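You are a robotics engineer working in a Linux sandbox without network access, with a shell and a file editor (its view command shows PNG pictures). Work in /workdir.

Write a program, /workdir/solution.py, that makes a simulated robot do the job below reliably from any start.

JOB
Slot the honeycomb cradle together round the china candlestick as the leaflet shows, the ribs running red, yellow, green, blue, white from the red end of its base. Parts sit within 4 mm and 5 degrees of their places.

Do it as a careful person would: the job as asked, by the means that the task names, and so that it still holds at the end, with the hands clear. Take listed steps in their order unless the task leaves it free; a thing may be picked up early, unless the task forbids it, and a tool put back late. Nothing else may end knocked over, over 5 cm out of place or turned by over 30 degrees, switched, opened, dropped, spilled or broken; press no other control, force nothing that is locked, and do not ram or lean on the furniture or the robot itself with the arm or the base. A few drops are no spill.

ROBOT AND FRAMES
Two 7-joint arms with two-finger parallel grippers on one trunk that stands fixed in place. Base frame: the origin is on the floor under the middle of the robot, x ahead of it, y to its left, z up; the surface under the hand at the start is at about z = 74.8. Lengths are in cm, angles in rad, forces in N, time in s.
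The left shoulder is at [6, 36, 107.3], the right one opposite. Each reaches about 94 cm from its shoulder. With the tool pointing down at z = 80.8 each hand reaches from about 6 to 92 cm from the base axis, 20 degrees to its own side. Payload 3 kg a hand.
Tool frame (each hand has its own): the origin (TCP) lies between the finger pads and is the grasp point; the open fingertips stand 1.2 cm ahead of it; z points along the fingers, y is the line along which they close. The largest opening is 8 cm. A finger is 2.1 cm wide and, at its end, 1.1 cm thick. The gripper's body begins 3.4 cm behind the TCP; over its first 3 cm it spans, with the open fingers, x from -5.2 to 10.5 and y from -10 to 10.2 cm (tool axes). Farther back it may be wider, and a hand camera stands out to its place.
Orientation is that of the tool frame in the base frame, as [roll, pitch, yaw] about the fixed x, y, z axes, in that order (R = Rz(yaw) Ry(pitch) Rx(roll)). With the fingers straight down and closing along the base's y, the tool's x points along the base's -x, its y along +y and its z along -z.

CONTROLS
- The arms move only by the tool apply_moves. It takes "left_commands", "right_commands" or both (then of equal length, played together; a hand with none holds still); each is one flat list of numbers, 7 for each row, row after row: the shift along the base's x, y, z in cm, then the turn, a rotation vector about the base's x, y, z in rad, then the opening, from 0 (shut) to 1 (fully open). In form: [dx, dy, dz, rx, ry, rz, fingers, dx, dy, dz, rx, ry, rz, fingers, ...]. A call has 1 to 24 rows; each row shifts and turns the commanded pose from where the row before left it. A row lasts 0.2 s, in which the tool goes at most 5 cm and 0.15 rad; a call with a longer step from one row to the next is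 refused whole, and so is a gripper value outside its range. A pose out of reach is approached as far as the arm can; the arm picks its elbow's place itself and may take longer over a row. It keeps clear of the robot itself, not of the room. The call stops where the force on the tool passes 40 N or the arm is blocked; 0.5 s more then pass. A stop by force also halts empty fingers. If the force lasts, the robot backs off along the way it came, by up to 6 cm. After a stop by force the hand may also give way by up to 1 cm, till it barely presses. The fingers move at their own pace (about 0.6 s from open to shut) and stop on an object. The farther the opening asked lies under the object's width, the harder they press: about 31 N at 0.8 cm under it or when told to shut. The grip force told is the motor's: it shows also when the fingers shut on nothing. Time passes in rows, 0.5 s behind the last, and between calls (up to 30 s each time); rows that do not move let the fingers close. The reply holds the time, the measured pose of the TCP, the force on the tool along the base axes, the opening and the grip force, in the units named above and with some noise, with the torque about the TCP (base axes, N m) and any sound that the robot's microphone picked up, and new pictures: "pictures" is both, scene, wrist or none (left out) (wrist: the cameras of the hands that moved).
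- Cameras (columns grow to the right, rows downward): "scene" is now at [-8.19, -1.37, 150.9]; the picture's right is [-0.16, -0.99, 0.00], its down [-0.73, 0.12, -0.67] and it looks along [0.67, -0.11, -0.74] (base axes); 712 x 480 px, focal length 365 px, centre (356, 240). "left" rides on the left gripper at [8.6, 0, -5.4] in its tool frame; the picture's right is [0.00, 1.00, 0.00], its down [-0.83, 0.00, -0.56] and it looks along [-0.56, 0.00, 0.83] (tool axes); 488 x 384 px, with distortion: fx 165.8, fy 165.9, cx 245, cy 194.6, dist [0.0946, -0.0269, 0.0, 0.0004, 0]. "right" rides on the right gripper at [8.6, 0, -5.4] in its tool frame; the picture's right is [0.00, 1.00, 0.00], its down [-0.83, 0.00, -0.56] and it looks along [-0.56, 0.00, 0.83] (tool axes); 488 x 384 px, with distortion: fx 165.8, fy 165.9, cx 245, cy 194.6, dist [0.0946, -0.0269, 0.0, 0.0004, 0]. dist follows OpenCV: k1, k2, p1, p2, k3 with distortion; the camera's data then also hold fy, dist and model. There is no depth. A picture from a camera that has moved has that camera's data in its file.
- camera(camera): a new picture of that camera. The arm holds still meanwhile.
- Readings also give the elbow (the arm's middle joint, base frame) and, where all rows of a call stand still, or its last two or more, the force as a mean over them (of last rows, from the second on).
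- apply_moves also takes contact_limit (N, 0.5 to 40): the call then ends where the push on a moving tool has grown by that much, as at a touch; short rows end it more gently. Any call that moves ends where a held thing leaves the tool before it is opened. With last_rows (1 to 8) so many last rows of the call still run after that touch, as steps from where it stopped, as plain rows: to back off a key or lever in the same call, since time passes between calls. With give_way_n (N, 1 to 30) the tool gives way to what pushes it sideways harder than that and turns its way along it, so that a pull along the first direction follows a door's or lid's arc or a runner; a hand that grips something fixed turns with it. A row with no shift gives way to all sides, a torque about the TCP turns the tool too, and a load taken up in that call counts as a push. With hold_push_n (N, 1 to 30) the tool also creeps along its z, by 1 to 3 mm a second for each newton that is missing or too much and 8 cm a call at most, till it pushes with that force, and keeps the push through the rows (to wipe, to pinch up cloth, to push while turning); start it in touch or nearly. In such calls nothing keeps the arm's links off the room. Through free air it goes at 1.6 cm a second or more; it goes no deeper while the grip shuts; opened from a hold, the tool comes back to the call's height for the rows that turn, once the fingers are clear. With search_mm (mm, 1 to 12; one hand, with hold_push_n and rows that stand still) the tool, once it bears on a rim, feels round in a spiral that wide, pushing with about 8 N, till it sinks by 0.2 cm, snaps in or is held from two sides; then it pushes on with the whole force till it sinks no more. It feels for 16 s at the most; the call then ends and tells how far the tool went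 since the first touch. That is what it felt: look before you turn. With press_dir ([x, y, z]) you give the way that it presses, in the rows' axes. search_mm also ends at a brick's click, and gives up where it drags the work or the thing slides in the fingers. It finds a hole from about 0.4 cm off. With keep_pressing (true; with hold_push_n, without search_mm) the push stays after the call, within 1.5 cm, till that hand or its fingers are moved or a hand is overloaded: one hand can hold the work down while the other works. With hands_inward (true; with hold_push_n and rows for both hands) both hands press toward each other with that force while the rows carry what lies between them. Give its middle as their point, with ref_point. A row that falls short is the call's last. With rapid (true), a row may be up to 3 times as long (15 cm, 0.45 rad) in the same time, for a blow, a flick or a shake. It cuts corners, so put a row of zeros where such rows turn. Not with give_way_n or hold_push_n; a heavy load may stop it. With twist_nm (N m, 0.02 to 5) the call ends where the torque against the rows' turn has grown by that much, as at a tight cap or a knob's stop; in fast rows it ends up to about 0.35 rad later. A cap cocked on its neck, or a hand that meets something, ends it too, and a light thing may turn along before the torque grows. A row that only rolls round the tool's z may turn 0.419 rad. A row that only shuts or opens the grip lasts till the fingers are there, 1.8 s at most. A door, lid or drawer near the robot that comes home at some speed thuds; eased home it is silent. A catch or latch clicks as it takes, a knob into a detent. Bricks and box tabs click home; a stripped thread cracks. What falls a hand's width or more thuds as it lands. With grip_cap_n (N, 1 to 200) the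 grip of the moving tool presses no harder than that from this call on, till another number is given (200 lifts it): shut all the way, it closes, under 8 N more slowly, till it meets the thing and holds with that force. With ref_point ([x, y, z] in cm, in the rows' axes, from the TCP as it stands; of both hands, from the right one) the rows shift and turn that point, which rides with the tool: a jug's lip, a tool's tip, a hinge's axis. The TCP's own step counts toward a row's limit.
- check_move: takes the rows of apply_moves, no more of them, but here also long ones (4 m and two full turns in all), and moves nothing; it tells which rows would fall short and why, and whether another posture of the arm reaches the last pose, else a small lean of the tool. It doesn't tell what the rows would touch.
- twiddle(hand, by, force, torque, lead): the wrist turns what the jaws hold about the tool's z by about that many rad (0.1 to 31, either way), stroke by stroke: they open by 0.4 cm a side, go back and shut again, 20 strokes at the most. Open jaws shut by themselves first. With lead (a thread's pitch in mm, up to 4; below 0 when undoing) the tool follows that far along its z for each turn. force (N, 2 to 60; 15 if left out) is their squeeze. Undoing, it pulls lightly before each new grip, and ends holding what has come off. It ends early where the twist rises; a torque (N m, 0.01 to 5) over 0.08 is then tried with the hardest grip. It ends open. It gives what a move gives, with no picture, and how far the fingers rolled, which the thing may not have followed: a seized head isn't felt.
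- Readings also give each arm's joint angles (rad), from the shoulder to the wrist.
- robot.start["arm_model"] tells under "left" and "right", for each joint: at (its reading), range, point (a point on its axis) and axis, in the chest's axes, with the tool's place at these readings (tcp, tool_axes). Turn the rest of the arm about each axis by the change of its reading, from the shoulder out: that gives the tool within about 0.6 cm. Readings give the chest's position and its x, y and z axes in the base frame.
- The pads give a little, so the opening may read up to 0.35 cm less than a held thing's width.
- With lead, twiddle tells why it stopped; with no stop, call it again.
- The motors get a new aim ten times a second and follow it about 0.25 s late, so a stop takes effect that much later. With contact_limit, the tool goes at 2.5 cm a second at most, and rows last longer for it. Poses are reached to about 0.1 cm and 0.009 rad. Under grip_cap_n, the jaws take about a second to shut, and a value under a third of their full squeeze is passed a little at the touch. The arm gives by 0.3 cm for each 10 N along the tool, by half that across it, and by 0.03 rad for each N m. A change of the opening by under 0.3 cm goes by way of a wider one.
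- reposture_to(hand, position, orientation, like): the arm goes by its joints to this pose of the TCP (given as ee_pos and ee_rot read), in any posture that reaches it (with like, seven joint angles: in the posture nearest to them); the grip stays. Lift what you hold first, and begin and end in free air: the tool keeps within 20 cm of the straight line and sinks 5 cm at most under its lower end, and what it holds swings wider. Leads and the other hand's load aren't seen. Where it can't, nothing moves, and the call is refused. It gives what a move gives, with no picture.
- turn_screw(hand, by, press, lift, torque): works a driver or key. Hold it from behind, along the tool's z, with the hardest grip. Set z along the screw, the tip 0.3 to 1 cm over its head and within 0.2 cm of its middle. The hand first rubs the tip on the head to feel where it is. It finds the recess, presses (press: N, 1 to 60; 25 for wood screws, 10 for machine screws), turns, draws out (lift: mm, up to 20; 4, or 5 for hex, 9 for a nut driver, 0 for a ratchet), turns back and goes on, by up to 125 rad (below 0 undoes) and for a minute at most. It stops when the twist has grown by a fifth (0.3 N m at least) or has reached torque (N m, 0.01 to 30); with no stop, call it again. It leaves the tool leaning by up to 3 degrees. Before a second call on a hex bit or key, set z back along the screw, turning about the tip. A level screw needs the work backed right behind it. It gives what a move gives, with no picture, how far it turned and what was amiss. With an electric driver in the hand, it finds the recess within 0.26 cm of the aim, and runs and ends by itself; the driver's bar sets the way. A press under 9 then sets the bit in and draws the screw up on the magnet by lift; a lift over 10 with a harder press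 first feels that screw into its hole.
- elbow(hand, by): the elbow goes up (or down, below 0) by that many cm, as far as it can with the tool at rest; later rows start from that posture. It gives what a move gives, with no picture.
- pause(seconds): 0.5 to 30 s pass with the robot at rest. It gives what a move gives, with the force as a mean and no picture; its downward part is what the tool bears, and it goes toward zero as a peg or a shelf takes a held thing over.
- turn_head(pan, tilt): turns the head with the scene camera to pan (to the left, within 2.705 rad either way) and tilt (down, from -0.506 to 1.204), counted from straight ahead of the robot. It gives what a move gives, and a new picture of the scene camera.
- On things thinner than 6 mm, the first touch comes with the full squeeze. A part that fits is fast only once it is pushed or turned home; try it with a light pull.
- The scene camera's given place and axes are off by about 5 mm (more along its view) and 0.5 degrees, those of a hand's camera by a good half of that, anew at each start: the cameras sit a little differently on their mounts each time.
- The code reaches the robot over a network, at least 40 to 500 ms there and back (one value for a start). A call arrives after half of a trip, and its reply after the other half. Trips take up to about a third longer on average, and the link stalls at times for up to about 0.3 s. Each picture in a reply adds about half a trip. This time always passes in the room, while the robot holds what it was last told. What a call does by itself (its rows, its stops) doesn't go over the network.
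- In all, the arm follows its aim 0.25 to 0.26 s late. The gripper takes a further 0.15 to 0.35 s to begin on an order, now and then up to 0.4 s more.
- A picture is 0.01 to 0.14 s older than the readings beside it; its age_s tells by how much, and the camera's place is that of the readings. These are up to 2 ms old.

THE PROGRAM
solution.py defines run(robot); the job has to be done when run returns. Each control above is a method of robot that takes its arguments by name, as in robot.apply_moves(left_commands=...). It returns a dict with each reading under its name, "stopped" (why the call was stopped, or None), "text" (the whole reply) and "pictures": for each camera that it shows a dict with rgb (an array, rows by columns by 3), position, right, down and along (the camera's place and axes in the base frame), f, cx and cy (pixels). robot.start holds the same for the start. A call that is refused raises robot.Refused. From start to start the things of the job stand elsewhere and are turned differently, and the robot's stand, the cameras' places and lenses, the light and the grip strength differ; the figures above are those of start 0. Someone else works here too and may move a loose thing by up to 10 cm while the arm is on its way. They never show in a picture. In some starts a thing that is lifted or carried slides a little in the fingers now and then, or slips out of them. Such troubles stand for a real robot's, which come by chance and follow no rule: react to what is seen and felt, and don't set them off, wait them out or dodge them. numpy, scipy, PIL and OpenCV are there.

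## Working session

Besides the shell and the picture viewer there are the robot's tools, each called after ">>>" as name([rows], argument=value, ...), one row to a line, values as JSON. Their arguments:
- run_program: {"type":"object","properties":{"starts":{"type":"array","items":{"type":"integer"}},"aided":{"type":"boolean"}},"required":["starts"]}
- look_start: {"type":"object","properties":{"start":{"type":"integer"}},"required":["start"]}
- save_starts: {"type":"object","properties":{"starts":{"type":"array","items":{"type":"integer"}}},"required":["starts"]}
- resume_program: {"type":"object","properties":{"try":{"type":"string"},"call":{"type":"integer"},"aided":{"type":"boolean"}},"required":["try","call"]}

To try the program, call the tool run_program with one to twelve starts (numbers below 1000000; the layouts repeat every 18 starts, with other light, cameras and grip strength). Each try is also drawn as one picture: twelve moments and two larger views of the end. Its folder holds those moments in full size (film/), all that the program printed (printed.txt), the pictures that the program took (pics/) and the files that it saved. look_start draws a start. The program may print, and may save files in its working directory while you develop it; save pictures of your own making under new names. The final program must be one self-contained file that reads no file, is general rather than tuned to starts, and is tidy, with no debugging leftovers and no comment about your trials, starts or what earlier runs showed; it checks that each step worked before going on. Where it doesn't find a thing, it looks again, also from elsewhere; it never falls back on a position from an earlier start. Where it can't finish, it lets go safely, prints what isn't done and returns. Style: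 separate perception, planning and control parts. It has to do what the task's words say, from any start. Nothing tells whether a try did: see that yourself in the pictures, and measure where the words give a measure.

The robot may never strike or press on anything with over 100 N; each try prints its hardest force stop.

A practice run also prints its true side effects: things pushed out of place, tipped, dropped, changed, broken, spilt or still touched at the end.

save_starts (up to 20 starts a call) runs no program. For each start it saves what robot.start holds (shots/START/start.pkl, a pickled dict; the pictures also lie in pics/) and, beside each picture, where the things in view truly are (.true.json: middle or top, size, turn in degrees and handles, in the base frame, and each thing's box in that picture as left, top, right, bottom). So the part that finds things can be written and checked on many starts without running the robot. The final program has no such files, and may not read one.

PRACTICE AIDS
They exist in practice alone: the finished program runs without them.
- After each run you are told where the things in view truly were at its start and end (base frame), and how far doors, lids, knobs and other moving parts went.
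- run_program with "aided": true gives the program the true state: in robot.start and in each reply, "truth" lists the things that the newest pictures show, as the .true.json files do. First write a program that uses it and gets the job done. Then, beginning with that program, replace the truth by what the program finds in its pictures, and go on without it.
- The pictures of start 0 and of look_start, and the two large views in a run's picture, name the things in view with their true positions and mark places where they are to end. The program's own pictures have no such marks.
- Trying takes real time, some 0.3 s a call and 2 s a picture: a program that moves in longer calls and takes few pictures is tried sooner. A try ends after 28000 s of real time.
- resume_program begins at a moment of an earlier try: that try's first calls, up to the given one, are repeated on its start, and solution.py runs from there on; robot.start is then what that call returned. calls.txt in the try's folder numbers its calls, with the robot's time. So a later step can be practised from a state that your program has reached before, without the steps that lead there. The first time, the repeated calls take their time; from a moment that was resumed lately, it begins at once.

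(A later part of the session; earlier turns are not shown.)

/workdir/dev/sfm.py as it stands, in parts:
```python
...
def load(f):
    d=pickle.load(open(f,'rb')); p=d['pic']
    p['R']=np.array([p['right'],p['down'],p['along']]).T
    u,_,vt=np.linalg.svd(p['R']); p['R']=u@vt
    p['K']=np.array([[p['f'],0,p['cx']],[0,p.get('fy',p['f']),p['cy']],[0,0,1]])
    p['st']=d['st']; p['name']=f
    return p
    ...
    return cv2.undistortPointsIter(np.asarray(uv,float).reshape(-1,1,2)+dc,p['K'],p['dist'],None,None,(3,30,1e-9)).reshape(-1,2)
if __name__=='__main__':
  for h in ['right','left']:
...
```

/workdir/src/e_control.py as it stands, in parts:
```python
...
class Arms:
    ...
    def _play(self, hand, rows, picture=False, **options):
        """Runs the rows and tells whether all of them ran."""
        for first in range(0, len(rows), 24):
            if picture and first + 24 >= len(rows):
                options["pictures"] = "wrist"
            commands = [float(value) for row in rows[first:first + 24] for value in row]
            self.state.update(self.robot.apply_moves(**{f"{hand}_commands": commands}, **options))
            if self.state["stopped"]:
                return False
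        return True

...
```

```bash
cd /workdir && grep -v '^$' runs/007_start1/printed.txt | sed -n 1,100p | cut -c1-210
```

```text
  #1 3.8 l aside n15 [56.4, 17.64, 102.39] F [0.2, -0.6, 0.1] [-0.01, 0.01, 0.01] w 7.97 0.1 q [ 2.2 -0.   1.   0.4] 
  #2 6.4 r aside n9 [56.32, -46.59, 102.28] F [0.5, 0.1, 0.2] [0.04, 0.01, -0.02] w 7.98 0.1 q [ 2.3 -0.   0.9 -0.2] 
15 parts
  #4 8.5 r scene n3 [56.32, -46.57, 102.3] F [0.22, 0.15, 0.06] [0.0, 0.02, 0.0] w 7.98 0.1 q [ 2.3 -0.   0.9 -0.2] 
  #5 10.8 r survey n7 [68.88, -42.51, 91.88] F [1.14, 0.19, -0.51] [0.01, -0.01, 0.02] w 7.98 0.1 q [ 1.9  0.1  0.8 -0.1] 
  #7 13.7 r survey n7 [81.8, -39.63, 93.88] F [0.53, -0.09, 0.33] [0.0, 0.05, -0.02] w 7.98 0.0 q [ 1.2  0.1  1.1 -0.1] 
  #9 17.5 r survey n12 [79.24, -29.49, 93.9] F [-0.08, 0.07, 0.15] [0.03, 0.04, 0.02] w 7.98 0.0 q [ 1.4 -0.1  1.1 -1.1] 
  #11 20.7 r survey n9 [70.9, -18.86, 91.06] F [-0.02, 0.23, 0.04] [-0.02, -0.02, -0.02] w 7.98 0.1 q [ 1.7 -0.   0.9 -0.2] 
  #13 23.7 r survey n8 [71.75, -16.54, 89.7] F [-0.17, 0.14, 0.35] [0.01, 0.0, -0.02] w 7.98 0.1 q [1.  0.1 1.6 0.2] 
  #15 27.0 r survey n9 [76.07, -38.09, 92.83] F [0.15, -0.68, 0.53] [0.0, -0.01, 0.0] w 7.98 0.0 q [1.6 0.1 1.  0.6] 
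  #17 31.9 r park n17 [56.2, -45.51, 100.19] F [0.01, -0.07, 0.08] [0.0, 0.0, 0.0] w 7.98 0.0 q [ 2.3  0.3  0.8 -1.6] 
  #18 33.4 l park n3 [56.42, 17.66, 102.35] F [0.09, 0.14, 0.02] [0.0, -0.02, -0.03] w 7.97 0.2 q [ 2.2 -0.   0.9  0.4] 
  #19 35.7 l survey n7 [68.77, 13.15, 91.78] F [0.73, -0.24, 0.04] [-0.01, 0.02, 0.02] w 7.97 0.0 q [ 1.7 -0.3  0.9  0.5] 
  #21 38.6 l survey n6 [80.83, 10.99, 93.99] F [0.14, 0.34, 0.28] [0.03, 0.03, 0.02] w 7.97 0.1 q [ 0.9 -0.4  1.3  0.4] 
  #23 42.4 l survey n12 [76.39, 1.9, 93.86] F [-0.14, -0.03, 0.05] [0.02, 0.02, 0.0] w 7.97 0.0 q [ 0.9 -0.5  1.3 -0.6] 
  #25 45.7 l survey n9 [69.73, -9.27, 91.07] F [-0.18, -0.16, 0.15] [0.02, -0.02, 0.0] w 7.97 0.0 q [ 1.  -0.4  1.2  0.3] 
  #27 48.7 l survey n8 [62.85, -5.94, 89.77] F [-0.12, 0.06, -0.05] [0.05, -0.02, 0.01] w 7.97 0.1 q [ 1.  -0.2  1.6  0.7] 
  #29 51.9 l survey n9 [75.98, 9.03, 92.77] F [0.64, 0.44, 0.21] [0.0, 0.01, 0.01] w 7.97 0.2 q [ 1.3 -0.3  1.1  1.2] 
  #31 56.7 l park n17 [56.32, 16.44, 100.28] F [-0.64, 0.04, -0.1] [-0.01, 0.0, 0.0] w 7.97 0.1 q [ 2.3  0.3  0.7 -1. ] 
===== side wall
   before side wall off [0. 0. 0.] yaw -90.0 -90 tilt 0 z [74.8, 84.0] 
   plan left of 74 at [-6.75  0.    8.95] z [ 0.  0. -1.] yaw -90 -90 lean [-6.98 -0.  ] [-2.5 -0. ] cost 8.9 stretch 69.3 70.4
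  #33 62.8 l inspect n12 [79.79, 10.26, 91.59] F [0.42, -0.09, -0.09] [0.0, 0.02, 0.05] w 7.97 0.0 q [ 1.  -0.3  1.2  0.4] 
  #35 65.2 l inspect n5 [82.26, 16.71, 91.77] F [0.03, 0.89, 0.11] [-0.04, -0.02, 0.04] w 7.97 0.0 q [ 0.9 -0.3  1.2  0.3] 
  #37 70.0 l pre n15 [84.46, 18.2, 86.73] F [0.11, -0.05, -0.14] [0.0, -0.01, 0.01] w 4.09 0.1 q [ 1.  -0.6  1.1 -1.1] 
  #38 71.4 l pre n3 [84.46, 18.27, 86.64] F [0.05, 0.3, -0.18] [0.0, -0.02, 0.03] w 4.09 0.1 q [ 1.  -0.6  1.  -1.1] 
  #39 72.9 l pre n3 [84.37, 18.27, 86.61] F [-0.27, 0.05, -0.02] [0.0, 0.0, 0.01] w 4.09 0.0 q [ 1.  -0.6  1.  -1.1] 
   pre side wall off [0. 0. 0.] yaw -90.0 -90 tilt 0 z [74.8, 84.0] 
  #41 75.5 l down n6 [84.4, 18.17, 83.75] F [-0.1, -0.7, 0.5] [0.0, 0.0, 0.02] w 4.09 0.0 q [ 1.  -0.6  1.  -1.1] 
   left 0.1
  #42 77.4 l grip n3 [84.41, 18.19, 83.75] F [0.03, -0.05, -0.08] [0.02, -0.02, 0.01] w 0.91 36.3 q [ 1.  -0.6  1.  -1.1] 
   held side wall off [ 0.08  0.07 -0.05] yaw -90.0 -90 tilt 8 z [74.8, 84.1] 
  #44 79.9 l lift n5 [84.05, 18.3, 86.17] F [-0.5, 0.3, -0.5] [0.04, -0.01, 0.04] w 0.91 35.7 q [ 1.  -0.6  1.  -1.1] 
   lifted side wall off [0.05 0.15 0.05] yaw -90.0 -90 tilt 8 z [77.2, 86.5] 
  #46 83.9 l carry n12 [72.93, -7.88, 87.47] F [-0.3, 0.3, 0.8] [0.01, 0.03, 0.0] w 0.91 36.0 q [ 0.9 -0.5  1.2 -0.8] 
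  #47 85.4 l carry n3 [72.87, -7.64, 87.55] F [-0.04, 0.4, 0.3] [0.0, 0.01, 0.01] w 0.91 36.2 q [ 0.9 -0.5  1.2 -0.8] 
  #48 86.8 l carry n3 [72.95, -7.77, 87.57] F [-0.06, -0.21, -0.14] [0.0, -0.01, 0.0] w 0.91 35.8 q [ 0.9 -0.5  1.2 -0.8] 
   hover side wall off [ 0.05  0.12 -0.02] yaw -90.0 -90 tilt 3 z [78.6, 87.9] 
  #51 90.7 l insert n7 [72.91, -7.76, 85.26] F [0.8, 0.3, 0.5] [-0.03, 0.01, 0.0] w 0.91 35.7 q [ 0.9 -0.6  1.2 -0.8] stopped in row 7 (left hand): the force on the tool changed by as much as was asked; the com
   above seat 0.02
   in side wall off [-0.01  0.11 -0.01] yaw -90.0 -90 tilt 3 z [76.3, 85.5] 
  #53 93.0 l release n3 [72.91, -7.76, 85.26] F [0.01, 0.3, -0.17] [0.01, -0.01, -0.04] w 1.8 0.0 q [ 0.9 -0.6  1.2 -0.8] 
  #54 94.6 l clear n4 [72.99, -7.78, 89.49] F [1.0, 0.1, 0.1] [-0.01, 0.01, -0.03] w 1.8 0.1 q [ 0.9 -0.5  1.2 -0.8] 
  #55 99.5 l verify n15 [67.56, -12.84, 93.19] F [-0.04, 0.22, -0.05] [-0.01, -0.02, 0.0] w 8.01 0.0 q [ 0.9 -0.3  1.3  0.8] 
  #57 102.1 l verify n5 [70.92, -7.77, 93.04] F [0.27, 0.3, -0.08] [-0.02, -0.02, 0.01] w 8.01 0.0 q [ 0.9 -0.3  1.3  0.7] 
   RESULT side wall off [0.1 0.1 0. ] yaw -90.0 -90 tilt 0 z [76.3, 85.5] 
===== side wall
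   before side wall off [0. 0. 0.] yaw -90.0 -90 tilt 0 z [74.8, 84.0] 
   plan left of 24 at [-2.25  0.    8.4 ] z [ 0.  0. -1.] yaw -90 -90 lean [-12.89  -0.  ] [0. 0.] cost 6.9 stretch 70.9 66.1
  #60 108.3 l inspect n8 [80.31, 10.94, 91.5] F [0.25, 0.69, -0.08] [0.01, -0.02, 0.0] w 8.01 0.1 q [ 0.9 -0.3  1.2  0.4] 
  #62 110.7 l inspect n5 [82.12, 17.47, 91.67] F [0.14, 0.5, 0.37] [0.04, 0.0, 0.0] w 8.01 0.0 q [ 1.  -0.3  1.2  0.3] 
  #64 115.4 l pre n15 [86.47, 13.72, 86.08] F [0.22, -0.13, 0.01] [0.0, -0.01, -0.02] w 5.8 0.1 q [ 0.8 -0.6  1.  -1.1] 
  #65 117.0 l pre n4 [86.74, 13.77, 85.99] F [-0.02, -0.07, -0.23] [0.0, 0.0, -0.01] w 5.8 0.0 q [ 0.8 -0.5  1.  -1.1] 
  #66 118.7 l pre n4 [86.79, 13.79, 85.99] F [-0.41, 0.14, 0.0] [0.0, -0.01, 0.0] w 5.8 0.1 q [ 0.8 -0.5  1.  -1.1] 
   pre side wall off [0. 0. 0.] yaw -90.0 -90 tilt 0 z [74.8, 84.0] 
  #68 121.5 l down n7 [86.74, 13.69, 82.91] F [0.2, -0.5, -0.7] [-0.01, -0.03, -0.01] w 5.8 0.1 q [ 0.8 -0.5  1.  -1.1] 
   left 0.1
  #69 124.0 l grip n3 [86.89, 13.73, 83.01] F [3.42, -0.5, 0.05] [0.0, 0.02, -0.01] w 0.92 36.1 q [ 0.8 -0.5  1.  -1.1] 
   held side wall off [-0.06  0.04  0.08] yaw -90.0 -90 tilt 13 z [74.8, 84.0] 
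  #71 126.6 l lift n5 [86.74, 13.73, 83.05] F [7.1, -1.2, -2.1] [0.05, 0.07, 0.03] w 0.92 36.4 q [ 0.8 -0.6  0.9 -1.1] stops so far: 1, the hardest at 49 N stopped in row 4 (left hand): the force on the tool pa
   lifted side wall off [0.06 0.03 0.14] yaw -90.0 -90 tilt 14 z [74.9, 84.0] 
  #73 131.7 l carry n17 [63.23, -12.31, 87.04] F [0.5, 0.4, -1.8] [-0.02, 0.01, 0.01] w 0.92 36.5 q [ 1.3 -0.5  1.1 -0.6] stops so far: 1, the hardest at 49 N
  #74 133.3 l carry n3 [63.35, -12.22, 87.04] F [0.28, -0.12, -0.16] [0.01, 0.0, 0.02] w 0.92 36.2 q [ 1.3 -0.5  1.1 -0.6] stops so far: 1, the hardest at 49 N
   hover side wall off [0.05 0.06 0.06] yaw -90.0 -90 tilt 0 z [78.7, 88.0] 
  #77 137.3 l insert n7 [63.38, -12.33, 84.62] F [0.5, 0.1, 0.5] [0.03, 0.04, 0.0] w 0.92 35.8 q [ 1.3 -0.5  1.  -0.6] stops so far: 1, the hardest at 49 N stopped in row 7 (left hand): the force on the tool ch
   above seat -0.08
   in side wall off [0.   0.09 0.08] yaw -90.0 -90 tilt 0 z [76.3, 85.5] 
  #79 139.5 l release n3 [63.36, -12.29, 84.62] F [-0.08, 0.02, -0.13] [0.03, 0.02, -0.02] w 1.79 0.0 q [ 1.2 -0.5  1.  -0.6] stops so far: 1, the hardest at 49 N
  #80 141.2 l clear n4 [63.37, -12.22, 88.9] F [0.6, 0.6, -0.3] [-0.02, -0.03, 0.01] w 1.79 0.1 q [ 1.3 -0.5  1.1 -0.6] stops so far: 1, the hardest at 49 N
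  #81 145.7 l verify n15 [63.27, -17.08, 93.11] F [0.08, 0.05, -0.14] [0.01, 0.0, 0.0] w 8.01 0.0 q [ 1.  -0.3  1.2  0.8] stops so far: 1, the hardest at 49 N
  #83 148.2 l verify n5 [65.03, -10.58, 93.0] F [0.03, 0.45, 0.14] [0.0, -0.01, 0.0] w 8.01 0.1 q [ 1.2 -0.2  1.1  0.8] stops so far: 1, the hardest at 49 N
   RESULT side wall off [0.1 0.1 0. ] yaw -90.0 -90 tilt 0 z [76.3, 85.5] 
===== red lower rib
   before red lower rib off [0. 0. 0.] yaw 0.0 0 tilt 0 z [74.8, 79.8] 
   plan left of 32 at [-7.25  0.    4.9 ] z [ 0.57  0.   -0.82] yaw -180 -180 lean [0. 0.] [0. 0.] cost 7.8 stretch 43.4 53.3
  #86 153.4 l inspect n8 [68.08, 6.88, 87.43] F [0.1, 0.56, -0.24] [0.03, -0.01, 0.04] w 8.01 0.0 q [ 1.6 -0.2  0.9  0.6] stops so far: 1, the hardest at 49 N
  #88 155.9 l inspect n5 [68.21, 14.6, 87.34] F [-0.26, 0.42, -0.17] [0.01, -0.02, -0.01] w 8.01 0.0 q [ 1.8 -0.2  0.8  0.5] stops so far: 1, the hardest at 49 N
  #90 162.8 l pre n24 [56.12, 5.55, 87.46] F [0.5, -0.2, 0.4] [0.01, -0.01, 0.01] w 1.8 0.1 q [ 2.1 -1.1  0.7 -1.1] stops so far: 1, the hardest at 49 N
  #91 165.4 l pre n8 [59.24, 10.88, 82.78] F [0.2, -0.5, 0.2] [-0.03, 0.0, 0.03] w 1.8 0.1 q [ 2.2 -1.8  0.4 -1.1] stops so far: 1, the hardest at 49 N
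  #92 166.9 l pre n3 [59.18, 10.63, 82.68] F [0.73, 0.25, 0.1] [-0.04, 0.0, 0.01] w 1.8 0.1 q [ 2.1 -1.8  0.4 -1.1] stops so far: 1, the hardest at 49 N
  #93 168.6 l pre n4 [59.18, 10.61, 82.78] F [0.0, -0.27, -0.17] [0.03, 0.0, 0.0] w 1.8 0.0 q [ 2.2 -1.8  0.4 -1.1] stops so far: 1, the hardest at 49 N
   pre red lower rib off [0. 0. 0.] yaw 0.0 0 tilt 0 z [74.8, 79.8] 
  #95 171.4 l down n7 [59.23, 10.69, 79.6] F [-0.2, 0.7, 0.7] [-0.04, 0.02, 0.0] w 1.8 0.1 q [ 2.1 -1.9  0.4 -1. ] stops so far: 1, the hardest at 49 N
   left 0.1
  #96 173.3 l grip n3 [59.23, 10.67, 79.61] F [-0.17, 0.09, 0.04] [0.01, -0.01, -0.04] w 0.9 36.1 q [ 2.1 -1.9  0.4 -1. ] stops so far: 1, the hardest at 49 N
   held red lower rib off [0.01 0.04 0.07] yaw 0.0 0 tilt 0 z [74.8, 79.8] 
  #98 175.7 l lift n5 [59.38, 10.76, 82.31] F [-0.8, 0.0, -0.1] [0.04, 0.03, 0.01] w 0.89 36.3 q [ 2.1 -1.9  0.4 -1.1] stops so far: 1, the hardest at 49 N
   lifted red lower rib off [-0.04  0.04  0.07] yaw 0.0 0 tilt 0 z [77.5, 82.5] 
  #100 179.3 l carry n10 [61.01, -5.5, 91.16] F [0.5, 0.0, 0.0] [0.01, 0.0, 0.01] w 0.89 36.2 q [ 1.9 -1.3  0.6 -1.5] stops so far: 1, the hardest at 49 N
   hover red lower rib off [0.04 0.01 0.14] yaw 0.0 0 tilt 0 z [86.4, 91.4] 
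  #103 186.1 l insert n24 [60.97, -5.5, 81.78] F [-0.3, 0.6, -0.3] [0.03, -0.02, 0.02] w 0.89 35.7 q [ 1.8 -1.5  0.6 -1.3] stops so far: 1, the hardest at 49 N
  #104 187.7 l insert n2 [60.98, -5.54, 81.14] F [0.5, -0.9, 0.5] [0.01, -0.05, -0.05] w 0.89 36.3 q [ 1.8 -1.5  0.6 -1.3] stops so far: 1, the hardest at 49 N stopped in row 2 (left hand): the force on the too
   above seat -0.06
   in red lower rib off [-0.04  0.04  0.04] yaw 0.0 0 tilt 0 z [76.3, 81.3] 
  #106 190.1 l release n3 [60.98, -5.54, 81.14] F [-0.1, 0.04, 0.06] [-0.03, -0.01, -0.01] w 1.78 0.0 q [ 1.8 -1.5  0.6 -1.3] stops so far: 1, the hardest at 49 N
  #107 192.9 l clear n9 [60.81, -5.51, 93.11] F [-0.3, -0.8, -0.7] [-0.01, -0.03, -0.01] w 1.78 0.1 q [ 1.9 -1.3  0.6 -1.5] stops so far: 1, the hardest at 49 N
  #108 199.1 l verify n24 [70.08, -9.49, 89.01] F [0.2, 0.9, 0.3] [-0.02, 0.01, 0.0] w 8.01 0.0 q [ 1.  -0.3  1.2  0.7] stops so far: 1, the hardest at 49 N
  #109 200.4 l verify n2 [70.1, -9.47, 89.03] F [-0.18, -0.11, -0.08] [0.01, -0.02, -0.01] w 8.01 0.1 q [ 1.  -0.3  1.2  0.7] stops so far: 1, the hardest at 49 N
  #111 202.7 l verify n5 [69.98, -1.61, 88.96] F [-0.18, 0.62, 0.01] [-0.01, 0.0, -0.02] w 8.01 0.0 q [ 1.3 -0.3  1.   0.7] stops so far: 1, the hardest at 49 N
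   RESULT red lower rib off [-0.1  0.   0. ] yaw 0.0 0 tilt 0 z [76.3, 81.3] 
```

```bash
cd /workdir && grep -A8 "===== candlestick" runs/007_start0/printed.txt | cut -c1-260; grep -A8 "===== red upper" runs/007_start0/printed.txt | cut -c1-260; grep -E "#(1[0-9]|[0-9]) " runs/007_start0/printed.txt | cut -c1-200; python3 - <<'E'
import pickle
L=pickle.load(open('runs/007_start0/log.pkl','rb'))
n=0
for i,e in enumerate(L):
    if e['call']=='check_move' and 'fall short' in e['reply']['text']:
        n+=1
        if n in(1,2): print(i,e['args'],e['reply']['text'])
E
```

```text
===== candlestick
   before candlestick off [0. 0. 0.] yaw -9.0 -90 tilt 90 z [75.4, 81.2] 
   check right hand would fall short: row 7, 8, 9 (row 7: the arm would meet the other arm; short by 18.4 cm and 0.0 rad; no clear posture reaches the last pose from her
NO PLAN 1
===== red upper rib
   before red upper rib off [0. 0. 0.] yaw 0.0 0 tilt 0 z [74.8, 80.0] 
   check right hand would fall short: row 7, 8, 9 (row 7: the arm would meet the other arm; short by 28.8 cm and 0.0 rad; no clear posture reaches the last pose from her
   check right hand would fall short: row 8, 9, 10 (row 8: the arm would meet the other arm; short by 29.4 cm and 0.0 rad; no clear posture reaches the last pose from he
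   check right hand would fall short: row 7, 8, 9, 10, 11 (row 7: the arm would meet the other arm; short by 2.7 cm and 0.262 rad; no clear posture reaches the last pose
===== red upper rib
   before red upper rib off [0. 0. 0.] yaw 0.0 0 tilt 0 z [74.8, 80.0] 
   check right hand would fall short: row 7, 8, 9 (row 7: the arm would meet the other arm; short by 28.8 cm and 0.0 rad; no clear posture reaches the last pose from her
   check right hand would fall short: row 8, 9, 10 (row 8: the arm would meet the other arm; short by 29.4 cm and 0.0 rad; no clear posture reaches the last pose from he
   check right hand would fall short: row 7, 8, 9, 10, 11 (row 7: the arm would meet the other arm; short by 2.7 cm and 0.262 rad; no clear posture reaches the last pose
   check right hand would fall short: row 8, 9, 10, 11, 12 (row 8: the arm would meet the other arm; short by 5.7 cm and 0.524 rad; no clear posture reaches the last pos
   check right hand would fall short: row 7, 8, 9 (row 7: the arm would meet the other arm; short by 29.7 cm and 0.0 rad; no clear posture reaches the last pose from her
   check right hand would fall short: row 8, 9, 10 (row 8: the arm would meet the other arm; short by 29.8 cm and 0.0 rad; no clear posture reaches the last pose from he
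   check right hand would fall short: row 7, 8, 9 (row 7: the arm would meet the other arm; short by 29.4 cm and 0.0 rad; no clear posture reaches the last pose from her
  #1 1.7 l aside n5 [46.26, 22.6, 102.37] F [-0.4, 0.2, 0.4] [0.01, 0.02, 0.01] w 8.02 0.1 q [2.5 0.  0.9 0.3] 
  #2 3.7 r aside n7 [46.26, -41.43, 102.28] F [0.3, -0.2, -0.3] [-0.01, -0.01, 0.0] w 8.01 0.0 q [ 2.6 -0.   0.9 -0.1] 
  #4 5.1 r scene n3 [46.29, -41.41, 102.28] F [0.16, -0.09, -0.31] [0.01, 0.0, 0.0] w 8.01 0.1 q [ 2.6 -0.   0.9 -0.1] 
  #5 7.1 r survey n7 [58.85, -37.55, 91.86] F [0.44, 0.23, -0.29] [0.04, 0.0, 0.01] w 8.01 0.1 q [ 2.3  0.   0.7 -0. ] 
  #7 9.3 r survey n7 [71.89, -34.54, 93.98] F [0.3, 0.19, 0.24] [-0.01, 0.02, 0.01] w 8.01 0.1 q [1.8 0.  0.9 0. ] 
  #9 12.4 r survey n12 [69.23, -24.85, 93.85] F [0.08, 0.18, 0.18] [0.03, 0.0, -0.01] w 8.01 0.1 q [ 1.8 -0.1  0.9 -1. ] 
  #11 15.0 r survey n9 [60.91, -13.58, 90.91] F [-0.24, 0.44, 0.26] [-0.04, 0.02, 0.0] w 8.01 0.1 q [ 2.1 -0.1  0.7  0. ] 
  #13 17.4 r survey n8 [61.8, -11.39, 89.82] F [0.04, -0.26, 0.12] [0.02, 0.0, 0.0] w 8.01 0.0 q [1.6 0.1 1.3 0.3] 
  #15 19.9 r survey n9 [65.92, -33.34, 92.88] F [0.18, -0.81, -0.24] [0.01, 0.01, 0.04] w 8.01 0.1 q [2.  0.1 0.8 0.7] 
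  #17 24.2 r park n17 [46.38, -40.48, 100.21] F [-0.48, -0.03, -0.07] [0.03, -0.01, -0.01] w 8.01 0.0 q [ 2.7  0.2  0.8 -1.4] 
  #18 25.4 l park n3 [46.3, 22.56, 102.36] F [0.26, -0.1, -0.22] [0.0, -0.01, 0.0] w 8.02 0.1 q [2.5 0.  0.9 0.3] 
  #19 27.4 l survey n7 [58.95, 18.32, 91.74] F [0.76, -0.34, -0.02] [0.0, -0.01, 0.03] w 8.02 0.0 q [ 2.2 -0.   0.7  0.4] 
233 {'right_commands': [0.0, 0.0, 0.0, -0.0, 0.0, -0.0, 1.0, 25.1, 3.5999999999999943, -15.920000000000002, -0.2619295604158001, 0.05272067229809223, 0.43587174913208326, 1.0, 0.0, 0.0, -2.5, 0.0, -0.0, -0.0, 1.0, 0.0, 0.0, -3.0, 0.0, -0.0, -0.0, 1.0, 0.0, 0.0, 2.5, 0.0, -0.0, -0.0, 1.0, 0.0, 0.0, 12.0, 0.0, -0.0, -0.0, 1.0, -13.200000000000003, 27.200000000000006, 0.0, 0.0, -0.0, -0.0, 1.0, 0.0, 0.0, -9.0, 0.0, -0.0, -0.0, 1.0, 0.0, 0.0, -2.5, 0.0, -0.0, -0.0, 1.0]} right hand would fall short: row 7, 8, 9 (row 7: the arm would meet the other arm; short by 18.4 cm and 0.0 rad; no clear posture reaches the last pose from here)
234 {'right_commands': [0.0, 0.0, 0.0, -0.0, 0.0, -0.0, 1.0, 10.100000000000001, 5.799999999999997, -15.920000000000002, -0.1548595971143348, 0.23290888216273992, -1.125405047530704, 1.0, 0.0, 0.0, -1.5499999999999972, -0.0, -0.0, -0.0, 1.0, 0.0, 0.0, -3.0, -0.0, -0.0, -0.0, 1.0, 0.0, 0.0, 2.5, -0.0, -0.0, -0.0, 1.0, 0.0, 0.0, 11.049999999999997, -0.0, -0.0, -0.0, 1.0, 1.7999999999999972, 34.2, 0.0, -0.0, -0.0, -0.0, 1.0, 0.0, 0.0, -4.549999999999997, -0.0, -0.0, -0.0, 1.0, 0.0, 0.0, -2.5, -0.0, -0.0, -0.0, 1.0]} right hand would fall short: row 7, 8, 9 (row 7: the arm would meet the other arm; short by 28.8 cm and 0.0 rad; no clear posture reaches the last pose from here)
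```

```bash
cd /workdir && for s in 0 4; do echo "## $s"; grep -E "^   (held|lifted|hover|in |RESULT|plan|above)" runs/007_start$s/printed.txt | cut -c1-150 ; done
```

```text
## 0
   plan left of 475 at [-2.25  0.    8.95] z [ 0.  0. -1.] yaw -90 -90 lean [0. 0.] [0. 0.] cost 4.6 stretch 62.9 63.0
   held side wall off [-0.04  0.03  0.02] yaw -90.0 -90 tilt 0 z [74.8, 84.0] 
   lifted side wall off [-0.03  0.07 -0.01] yaw -90.0 -90 tilt 1 z [77.2, 86.5] 
   hover side wall off [-0.01  0.2  -0.29] yaw -90.0 -90 tilt 2 z [78.0, 88.0] !!!
   above seat -0.03
   in side wall off [-0.02  0.17 -0.3 ] yaw -90.0 -90 tilt 0 z [76.3, 85.5] !!!
   RESULT side wall off [ 0.1 -0.1  0. ] yaw -90.0 -90 tilt 0 z [76.3, 85.5] 
   plan left of 840 at [-2.25  0.    8.4 ] z [ 0.  0. -1.] yaw -90 -90 lean [0. 0.] [0. 0.] cost 3.0 stretch 65.9 55.3
   held side wall off [-0.01 -0.09 -0.09] yaw -90.0 -90 tilt 0 z [74.8, 84.0] 
   lifted side wall off [-0.02 -0.09 -0.13] yaw -90.0 -90 tilt 0 z [77.1, 86.3] 
   hover side wall off [ 0.05 -0.02 -0.04] yaw -90.0 -90 tilt 0 z [78.5, 87.8] 
   above seat 0.08
   in side wall off [ 0.05 -0.06 -0.08] yaw -90.0 -90 tilt 0 z [76.3, 85.5] 
   RESULT side wall off [0. 0. 0.] yaw -90.0 -90 tilt 0 z [76.3, 85.5] 
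   plan left of 44 at [-7.25  0.    4.9 ] z [ 0.57  0.   -0.82] yaw -180 -180 lean [0. 0.] [0. 0.] cost 7.4 stretch 33.0 42.9
   held red lower rib off [-0.    0.08  0.03] yaw 0.0 0 tilt 1 z [74.8, 79.8] 
   lifted red lower rib off [0.06 0.04 0.05] yaw 0.0 0 tilt 1 z [77.4, 82.4] 
   hover red lower rib off [-0.    0.08 -0.01] yaw 1.0 0 tilt 1 z [86.4, 91.5] 
   above seat -0.04
   in red lower rib off [-0.01  0.07  0.  ] yaw 0.0 0 tilt 0 z [76.3, 81.4] 
   RESULT red lower rib off [0. 0. 0.] yaw 0.0 0 tilt 0 z [76.3, 81.3] 
   plan left of 166 at [-7.25  0.    4.9 ] z [ 0.57  0.   -0.82] yaw -180 -180 lean [0. 0.] [0. 0.] cost 7.4 stretch 29.9 46.1
   held yellow lower rib off [-0.01 -0.02  0.02] yaw 0.0 0 tilt 0 z [74.8, 79.8] 
   lifted yellow lower rib off [ 0.01  0.05 -0.04] yaw 0.0 0 tilt 0 z [77.3, 82.3] 
   hover yellow lower rib off [0.03 0.06 0.04] yaw 0.0 0 tilt 0 z [86.4, 91.4] 
   above seat -0.04
   in yellow lower rib off [-0.01 -0.01  0.04] yaw 0.0 0 tilt 0 z [76.3, 81.3] 
   RESULT yellow lower rib off [-0.1  0.   0. ] yaw 0.0 0 tilt 0 z [76.3, 81.3] 
   plan left of 372 at [-7.25  0.    4.2 ] z [ 0.57  0.   -0.82] yaw -180 -180 lean [0. 0.] [0. 0.] cost 5.9 stretch 34.8 49.6
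   held green lower rib off [-0.04  0.01 -0.06] yaw 0.0 0 tilt 0 z [74.8, 79.8] 
   lifted green lower rib off [-0.06 -0.01 -0.03] yaw 0.0 0 tilt 0 z [77.3, 82.3] 
   hover green lower rib off [-0.06  0.01 -0.11] yaw 0.0 0 tilt 0 z [86.2, 91.2] 
   above seat 6.81
   in green lower rib off [ 0.02  0.03 -0.05] yaw 0.0 0 tilt 0 z [83.0, 88.2] 
   RESULT green lower rib off [0. 0. 0.] yaw 0.0 0 tilt 0 z [76.3, 81.3] 
   plan left of 186 at [-7.25  0.    4.9 ] z [ 0.57  0.   -0.82] yaw -180 -180 lean [0. 0.] [0. 0.] cost 7.6 stretch 30.7 52.9
   held blue lower rib off [0.07 0.06 0.  ] yaw 0.0 0 tilt 0 z [74.8, 79.8] 
   lifted blue lower rib off [0.13 0.12 0.04] yaw 1.0 0 tilt 1 z [77.3, 82.3] 
   hover blue lower rib off [0.08 0.05 0.07] yaw 0.0 0 tilt 1 z [86.4, 91.4] 
   above seat -0.01
   in blue lower rib off [0.08 0.   0.02] yaw 0.0 0 tilt 0 z [76.3, 81.3] 
   RESULT blue lower rib off [0.1 0.1 0. ] yaw 0.0 0 tilt 0 z [76.3, 81.3] 
   plan left of 422 at [-7.25  0.    4.2 ] z [ 0.57  0.   -0.82] yaw -180 -180 lean [0. 0.] [0. 0.] cost 6.0 stretch 32.1 56.7
   held white lower rib off [0.04 0.06 0.09] yaw 0.0 0 tilt 0 z [74.8, 79.8] 
   lifted white lower rib off [0.05 0.06 0.04] yaw 0.0 0 tilt 0 z [77.4, 82.5] 
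   hover white lower rib off [0.03 0.08 0.1 ] yaw 0.0 0 tilt 0 z [86.4, 91.4] 
   above seat 0.24
   in white lower rib off [ 0.14  0.03 -0.33] yaw 0.0 0 tilt 0 z [76.3, 81.3] !!!
   RESULT white lower rib off [0.1 0.  0. ] yaw 0.0 0 tilt 0 z [76.3, 81.3] 
   plan left of 417 at [0.  0.  2.8] z [ 0.  0. -1.] yaw -90 -90 lean [0. 0.] [0. 0.] cost 2.9 stretch 61.1 62.7
   held top rail off [-0.01 -0.05 -0.06] yaw -90.0 -90 tilt 0 z [74.8, 78.4] 
   lifted top rail off [ 0.06 -0.05 -0.08] yaw -90.0 -90 tilt 0 z [77.2, 80.9] 
   hover top rail off [ 0.03 -0.05 -0.52] yaw -90.0 -90 tilt 0 z [86.8, 90.4] !!!
   above seat -0.27
   in top rail off [ 0.02 -0.01 -0.55] yaw -90.0 -90 tilt 0 z [84.0, 87.6] !!!
   RESULT top rail off [ 0.   0.  -4.2] yaw -90.0 -90 tilt 0 z [80.1, 83.7] !!!
   plan left of 59 at [10.6  0.   2.8] z [-0.  0. -1.] yaw -73 -90 lean [-11.39  -3.48] [0. 0.] cost 8.6 stretch 70.2 51.8
   held top rail off [0.01 0.   0.06] yaw 107.0 107 tilt 13 z [74.0, 77.8] 
   lifted top rail off [ 0.01 -0.05  0.06] yaw 107.0 107 tilt 13 z [76.4, 80.2] 
   hover top rail off [-0.02 -0.03  0.01] yaw 90.0 90 tilt 0 z [87.3, 90.9] 
   above seat -0.22
   in top rail off [ 0.01 -0.06 -0.  ] yaw 90.0 90 tilt 0 z [84.1, 87.8] 
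   RESULT top rail off [ 0.   0.  -4.2] yaw 90.0 -90 tilt 0 z [80.1, 83.7] !!!
## 4
   plan left of 144 at [-2.25  0.    8.95] z [ 0.  0. -1.] yaw -90 -90 lean [-4. -0.] [0. 0.] cost 5.6 stretch 69.7 68.6
   held side wall off [ 0.04 -0.08  0.12] yaw -90.0 -90 tilt 4 z [74.8, 84.0] 
   lifted side wall off [ 0.06 -0.02  0.09] yaw -90.0 -90 tilt 4 z [77.4, 86.7] 
   hover side wall off [-0.05  0.09 -0.47] yaw -90.0 -90 tilt 3 z [77.5, 87.9] !!!
   above seat -0.1
   in side wall off [-0.05 -0.13 -0.4 ] yaw -90.0 -90 tilt 0 z [76.3, 85.5] !!!
   RESULT side wall off [ 0.1 -0.1  0. ] yaw -90.0 -90 tilt 0 z [76.3, 85.5] 
   plan left of 132 at [-2.25  0.    8.4 ] z [ 0.  0. -1.] yaw -90 -90 lean [-9.95 -0.  ] [0. 0.] cost 5.6 stretch 70.0 60.1
   held side wall off [0.09 0.02 0.07] yaw -90.0 -90 tilt 11 z [74.8, 84.0] 
   lifted side wall off [0.01 0.05 0.05] yaw -90.0 -90 tilt 11 z [77.2, 86.4] 
   hover side wall off [0.05 0.11 0.1 ] yaw -90.0 -90 tilt 0 z [78.6, 87.9] 
   above seat -0.07
   in side wall off [0.03 0.09 0.06] yaw -90.0 -90 tilt 0 z [76.3, 85.5] 
   RESULT side wall off [0. 0. 0.] yaw -90.0 -90 tilt 0 z [76.3, 85.5] 
   plan left of 32 at [-7.25  0.    4.9 ] z [ 0.57  0.   -0.82] yaw -180 -180 lean [0. 0.] [0. 0.] cost 7.6 stretch 39.7 47.4
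   held red lower rib off [0.08 0.03 0.03] yaw 0.0 0 tilt 1 z [74.8, 79.8] 
   lifted red lower rib off [0.06 0.06 0.03] yaw 0.0 0 tilt 0 z [77.3, 82.3] 
   hover red lower rib off [ 0.1   0.02 -0.02] yaw 0.0 0 tilt 0 z [86.3, 91.4] 
   above seat -0.01
   in red lower rib off [ 0.08  0.01 -0.01] yaw 0.0 0 tilt 0 z [76.3, 81.4] 
   RESULT red lower rib off [0.1 0.  0. ] yaw 0.0 0 tilt 0 z [76.3, 81.3] 
   plan left of 84 at [-7.25  0.    4.9 ] z [ 0.57  0.   -0.82] yaw -180 -180 lean [0. 0.] [0. 0.] cost 7.7 stretch 37.9 50.0
   held yellow lower rib off [ 0.15  0.05 -0.  ] yaw 0.0 0 tilt 0 z [74.8, 79.8] 
   lifted yellow lower rib off [0.13 0.06 0.05] yaw 0.0 0 tilt 0 z [77.2, 82.3] 
   hover yellow lower rib off [ 0.17 -0.02  0.01] yaw 0.0 0 tilt 0 z [86.4, 91.4] 
   above seat -0.01
   in yellow lower rib off [0.18 0.05 0.01] yaw 0.0 0 tilt 0 z [76.3, 81.3] 
   RESULT yellow lower rib off [0.2 0.2 0. ] yaw 0.0 0 tilt 0 z [76.3, 81.3] !!!
   plan left of 286 at [-7.25  0.    4.2 ] z [ 0.57  0.   -0.82] yaw -180 -180 lean [0. 0.] [0. 0.] cost 6.1 stretch 41.0 52.9
   held green lower rib off [-0.06 -0.08 -0.12] yaw 0.0 0 tilt 0 z [74.8, 79.8] 
   lifted green lower rib off [-0.07 -0.03 -0.13] yaw 0.0 0 tilt 0 z [77.1, 82.1] 
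   hover green lower rib off [-0.16 -0.06 -0.34] yaw 0.0 0 tilt 2 z [85.7, 91.2] !!!
   above seat -0.11
   in green lower rib off [-0.04  0.03 -0.27] yaw 0.0 0 tilt 1 z [76.3, 81.4] !!!
   RESULT green lower rib off [0.1 0.1 0. ] yaw 0.0 0 tilt 0 z [76.3, 81.3] 
   plan left of 116 at [-7.25  0.    4.9 ] z [ 0.57  0.   -0.82] yaw -180 -180 lean [0. 0.] [0. 0.] cost 7.8 stretch 38.3 55.7
   held blue lower rib off [ 0.09  0.02 -0.03] yaw 0.0 0 tilt 1 z [74.8, 79.8] 
   lifted blue lower rib off [ 0.1   0.05 -0.03] yaw 0.0 0 tilt 1 z [77.3, 82.3] 
   hover blue lower rib off [0.11 0.03 0.1 ] yaw 0.0 0 tilt 0 z [86.4, 91.4] 
   above seat 0.05
   in blue lower rib off [ 0.11  0.02 -0.04] yaw 0.0 0 tilt 0 z [76.3, 81.3] 
   RESULT blue lower rib off [0.1 0.1 0. ] yaw 0.0 0 tilt 0 z [76.3, 81.3] 
   plan left of 288 at [-7.25  0.    4.2 ] z [ 0.57  0.   -0.82] yaw -180 -180 lean [0. 0.] [0. 0.] cost 6.2 stretch 39.2 58.9
   held white lower rib off [-0.02  0.02 -0.13] yaw 0.0 0 tilt 0 z [74.8, 79.8] 
   lifted white lower rib off [ 0.04 -0.02 -0.07] yaw 0.0 0 tilt 0 z [77.1, 82.1] 
   hover white lower rib off [-0.   -0.02 -0.13] yaw 0.0 0 tilt 0 z [86.2, 91.2] 
   above seat 6.82
   in white lower rib off [-0.03  0.01 -0.06] yaw 0.0 0 tilt 1 z [83.0, 88.2] 
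   RESULT white lower rib off [0.1 0.  0. ] yaw 0.0 0 tilt 0 z [76.3, 81.3] 
   plan left of 86 at [0.   0.   3.35] z [ 0.  0. -1.] yaw -90 -90 lean [0. 0.] [0. 0.] cost 4.2 stretch 66.5 67.9
   held top rail off [-0.01 -0.02 -0.1 ] yaw -90.0 -90 tilt 1 z [74.8, 78.4] 
   lifted top rail off [-0.02  0.02 -0.06] yaw -90.0 -90 tilt 0 z [77.2, 80.8] 
   hover top rail off [ 0.06  0.06 -0.09] yaw -90.0 -90 tilt 0 z [87.2, 90.8] 
   above seat -0.39
   in top rail off [ 0.01  0.01 -0.11] yaw -90.0 -90 tilt 1 z [83.7, 87.5] 
   RESULT top rail off [ 0.1 -0.  -4.2] yaw -90.0 -90 tilt 0 z [80.1, 83.7] !!!
   plan left of 232 at [0.  0.  2.8] z [ 0.  0. -1.] yaw -90 -90 lean [0. 0.] [0. 0.] cost 3.1 stretch 69.5 63.2
   held top rail off [-0.03  0.03  0.06] yaw -90.0 -90 tilt 0 z [74.8, 78.4] 
   lifted top rail off [0.06 0.   0.09] yaw -90.0 -90 tilt 0 z [77.4, 81.0] 
   hover top rail off [0.02 0.03 0.02] yaw -90.0 -90 tilt 1 z [87.4, 91.1] 
   above seat -0.32
   in top rail off [0.04 0.04 0.02] yaw -90.0 -90 tilt 0 z [84.0, 87.7] 
   RESULT top rail off [ 0.   0.  -4.2] yaw -90.0 -90 tilt 0 z [80.1, 83.7] !!!
```

```bash
cd /workdir && cat > dev/logshow.py <<'E'
"""python3 dev/logshow.py run out scale cols tags|indices...   (tag or tag:n or tag:a-b)"""
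import sys,pickle,cv2,numpy as np
def pictures(run):
    L=pickle.load(open(f'runs/{run}/log.pkl','rb')); out=[]
    for i,e in enumerate(L):
        for c,p in e['reply']['pictures'].items(): out.append((i,e['tag'],c,p))
    return out
def sheet(ims,out,scale,cols):
    H=max(i.shape[0] for i in ims);W=max(i.shape[1] for i in ims)
    ims=[cv2.copyMakeBorder(i,0,H-i.shape[0],0,W-i.shape[1],0) for i in ims]
    while len(ims)%cols: ims.append(np.zeros_like(ims[0]))
    im=np.vstack([np.hstack(ims[r:r+cols]) for r in range(0,len(ims),cols)])
    cv2.imwrite(out,cv2.resize(im,None,fx=scale,fy=scale,interpolation=cv2.INTER_CUBIC if scale>1 else cv2.INTER_AREA)[...,::-1])
if __name__=='__main__':
    run,out,scale,cols=sys.argv[1:5]; P=pictures(run); sel=[]
    for a in sys.argv[5:]:
        if a.isdigit(): sel+=[p for p in P if p[0]==int(a)]; continue
        t,_,r=a.partition(':'); Q=[p for p in P if p[1]==t]
        if r: lo,_,hi=r.partition('-'); Q=Q[int(lo):int(hi or lo)+1]
        sel+=Q
    ims=[]
    for i,t,c,p in sel:
        im=cv2.imdecode(p['rgb'],1); cv2.putText(im,f'{i} {t} {c}',(4,14),0,0.45,(255,255,0),1); ims.append(im)
    sheet(ims,'v/'+out+'.png',float(scale),int(cols))
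E
python3 dev/logshow.py 007_start0 a 1 4 inspect:0-1 pre:0 held:0 hover:0 watch:0 in:0 verify:0 inspect:4-5 pre:2 held:2 hover:2 watch:2 in:2 verify:4
```

```text
(no output)
```

View /workdir/v/a.png

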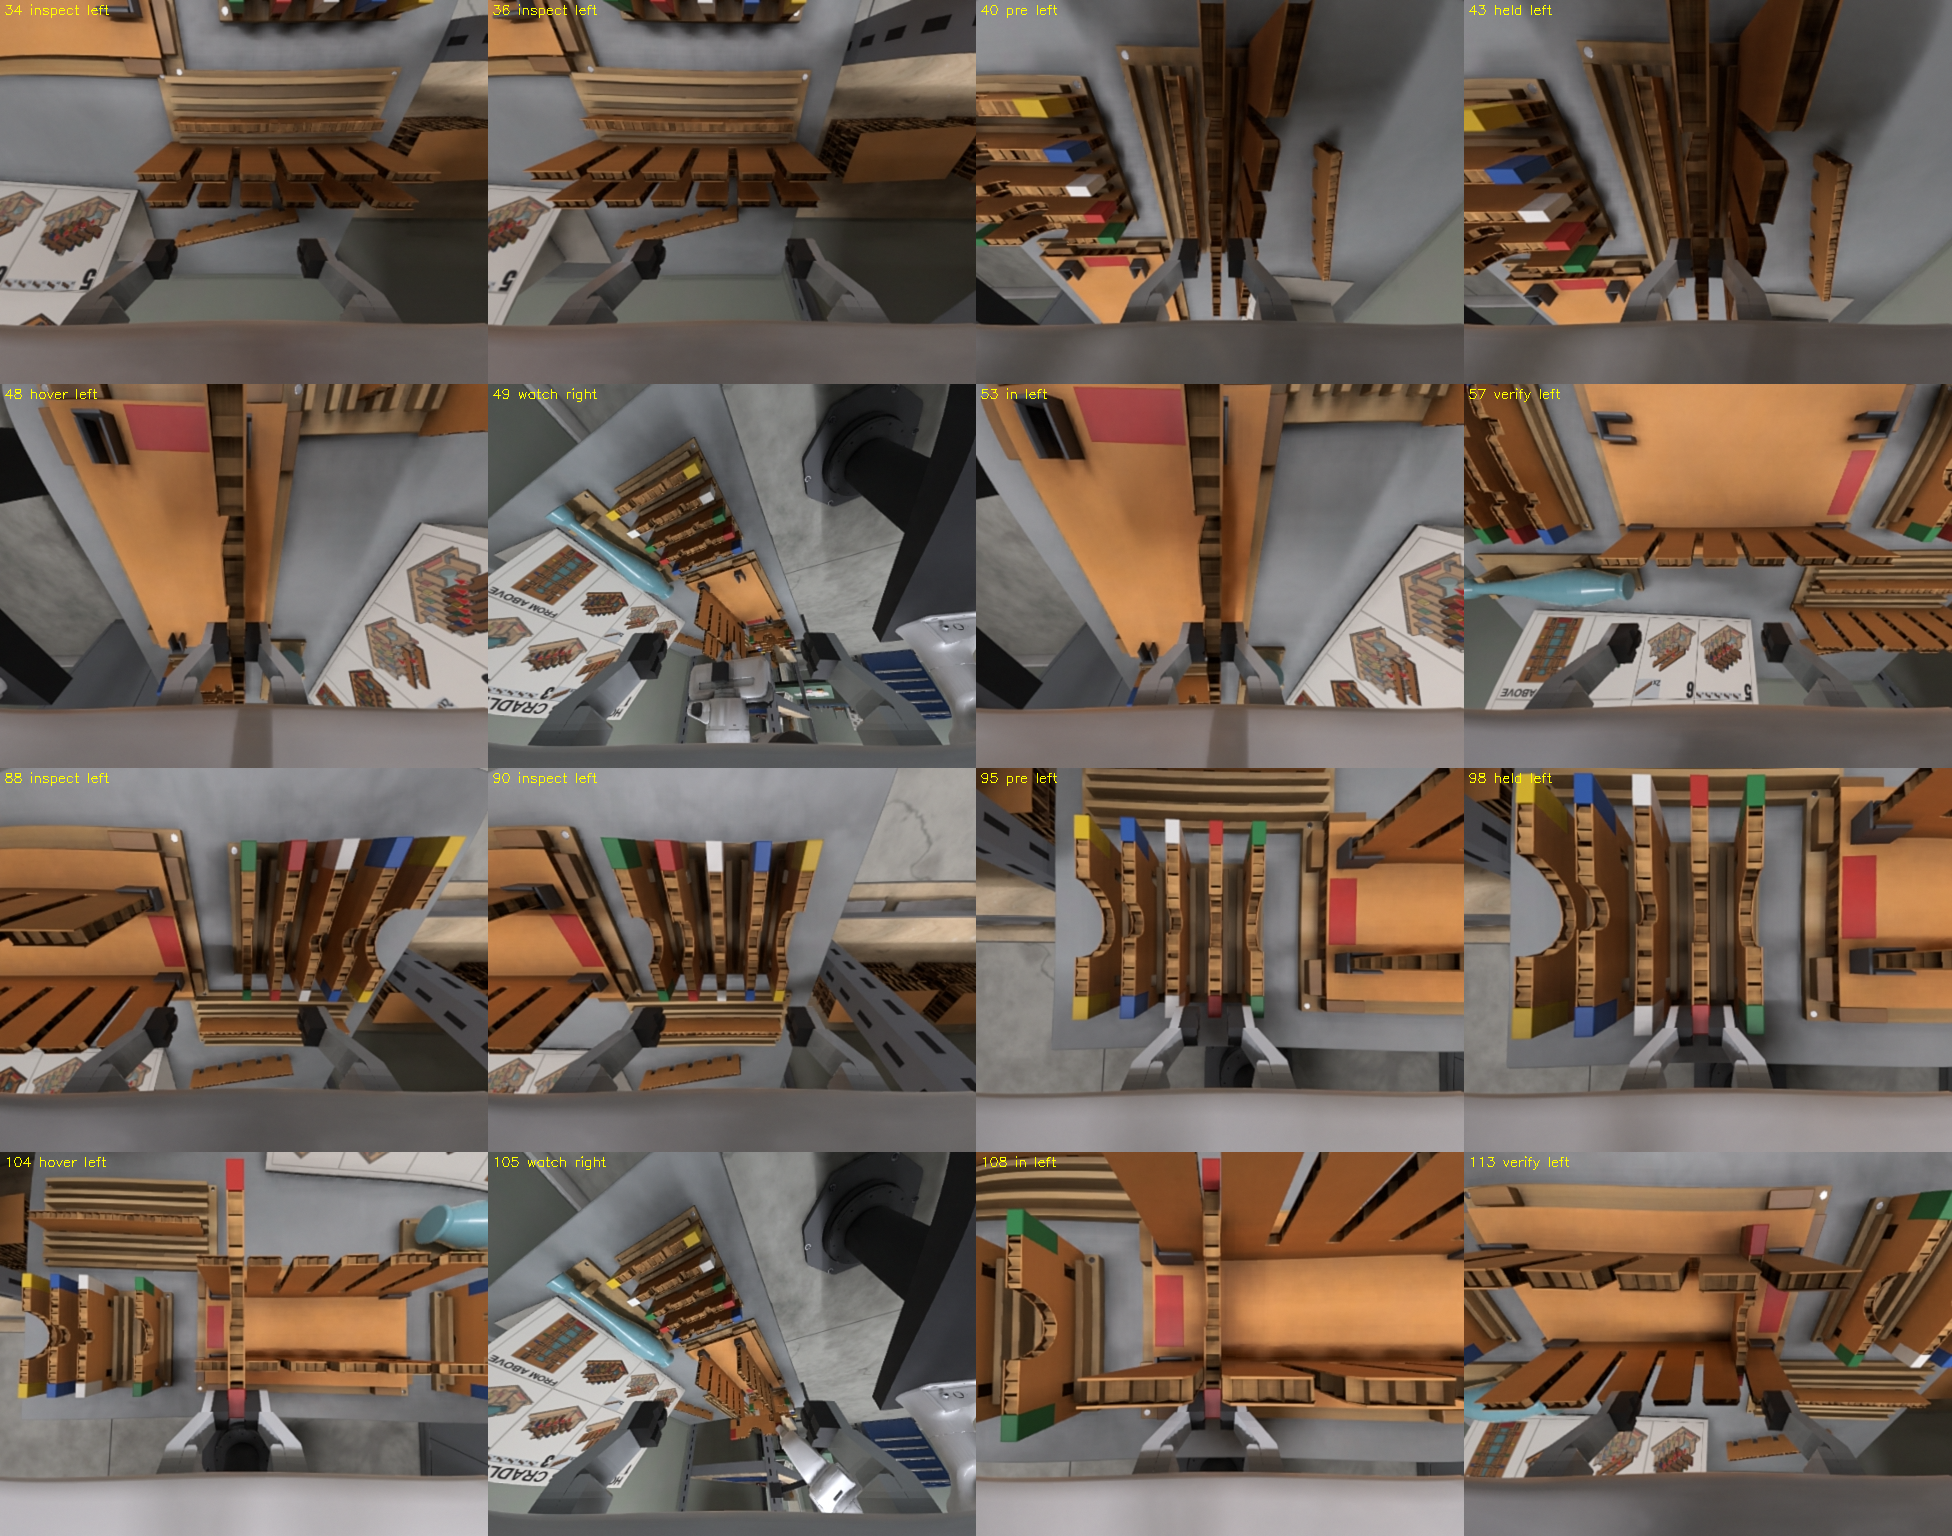

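```bash
cd /workdir && python3 - <<'E'
import pickle,sys,cv2,numpy as np
sys.path.insert(0,'dev')
from logshow import sheet
ims=[]
for k in range(18):
    s=pickle.load(open(f'shots/{k}/start.pkl','rb'))
    print(k,s['left_ee_pos'],s['right_ee_pos'],s['head pan, tilt'],np.round(s['pictures']['scene']['position'],1))
    if k in (1,3,6,8,11,16):
        im=s['pictures']['scene']['rgb'].copy(); cv2.putText(im,str(k),(4,24),0,0.9,(255,255,0),2); ims.append(im)
sheet(ims,'v/a.png',0.85,3)
E
```

```text
0 [57.25, 20.02, 108.67] [53.03, -27.77, 104.1] [-0.164, 0.831] [ -8.2  -1.4 150.9]
1 [50.23, 67.14, 99.18] [48.41, -23.83, 106.29] [-0.12, 0.747] [ -7.9  -1.  151.8]
2 [64.37, 17.14, 107.11] [52.89, -32.56, 104.88] [-0.143, 0.794] [ -8.2  -1.2 151.4]
3 [50.79, 22.67, 99.81] [67.38, -17.82, 107.8] [-0.003, 0.817] [ -8.2  -0.  151.2]
4 [52.71, 24.76, 103.77] [61.57, -31.49, 98.66] [-0.042, 0.738] [ -7.8  -0.4 151.9]
5 [56.64, 14.92, 98.65] [56.59, -28.89, 104.87] [-0.145, 0.803] [ -8.2  -1.2 151.3]
6 [57.81, 22.51, 103.87] [49.52, -24.1, 100.64] [-0.023, 0.782] [ -8.   -0.2 151.5]
7 [50.56, 21.94, 103.4] [57.07, -31.14, 107.83] [-0.096, 0.768] [ -8.   -0.8 151.6]
8 [63.14, 17.27, 108.29] [49.84, -25.61, 107.86] [-0.101, 0.805] [ -8.2  -0.8 151.3]
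9 [59.63, 14.52, 100.5] [58.51, -31.2, 104.19] [-0.063, 0.74] [ -7.8  -0.5 151.8]
10 [53.9, 34.82, 105.37] [50.51, -21.67, 108.75] [0.024, 0.764] [ -7.9   0.2 151.6]
11 [47.98, 26.91, 106.61] [55.37, -21.73, 104.99] [-0.082, 0.92] [ -8.8  -0.6 150.4]
12 [48.03, 70.08, 102.19] [48.07, -23.37, 107.46] [-0.161, 0.799] [ -8.2  -1.3 151.3]
13 [59.72, 15.16, 107.28] [57.74, -27.91, 109.4] [-0.159, 0.827] [ -8.3  -1.3 151.1]
14 [58.35, 19.71, 106.29] [52.07, -30.65, 108.44] [-0.168, 0.798] [ -8.2  -1.4 151.4]
15 [56.52, 28.39, 109.0] [54.55, -18.49, 105.17] [-0.024, 0.761] [ -7.9  -0.2 151.6]
16 [49.31, 30.66, 107.5] [63.3, -18.68, 106.41] [0.141, 0.815] [ -8.2   1.2 151.2]
17 [59.58, 28.96, 102.07] [56.96, -18.99, 108.6] [-0.038, 0.819] [ -8.2  -0.3 151.2]
```

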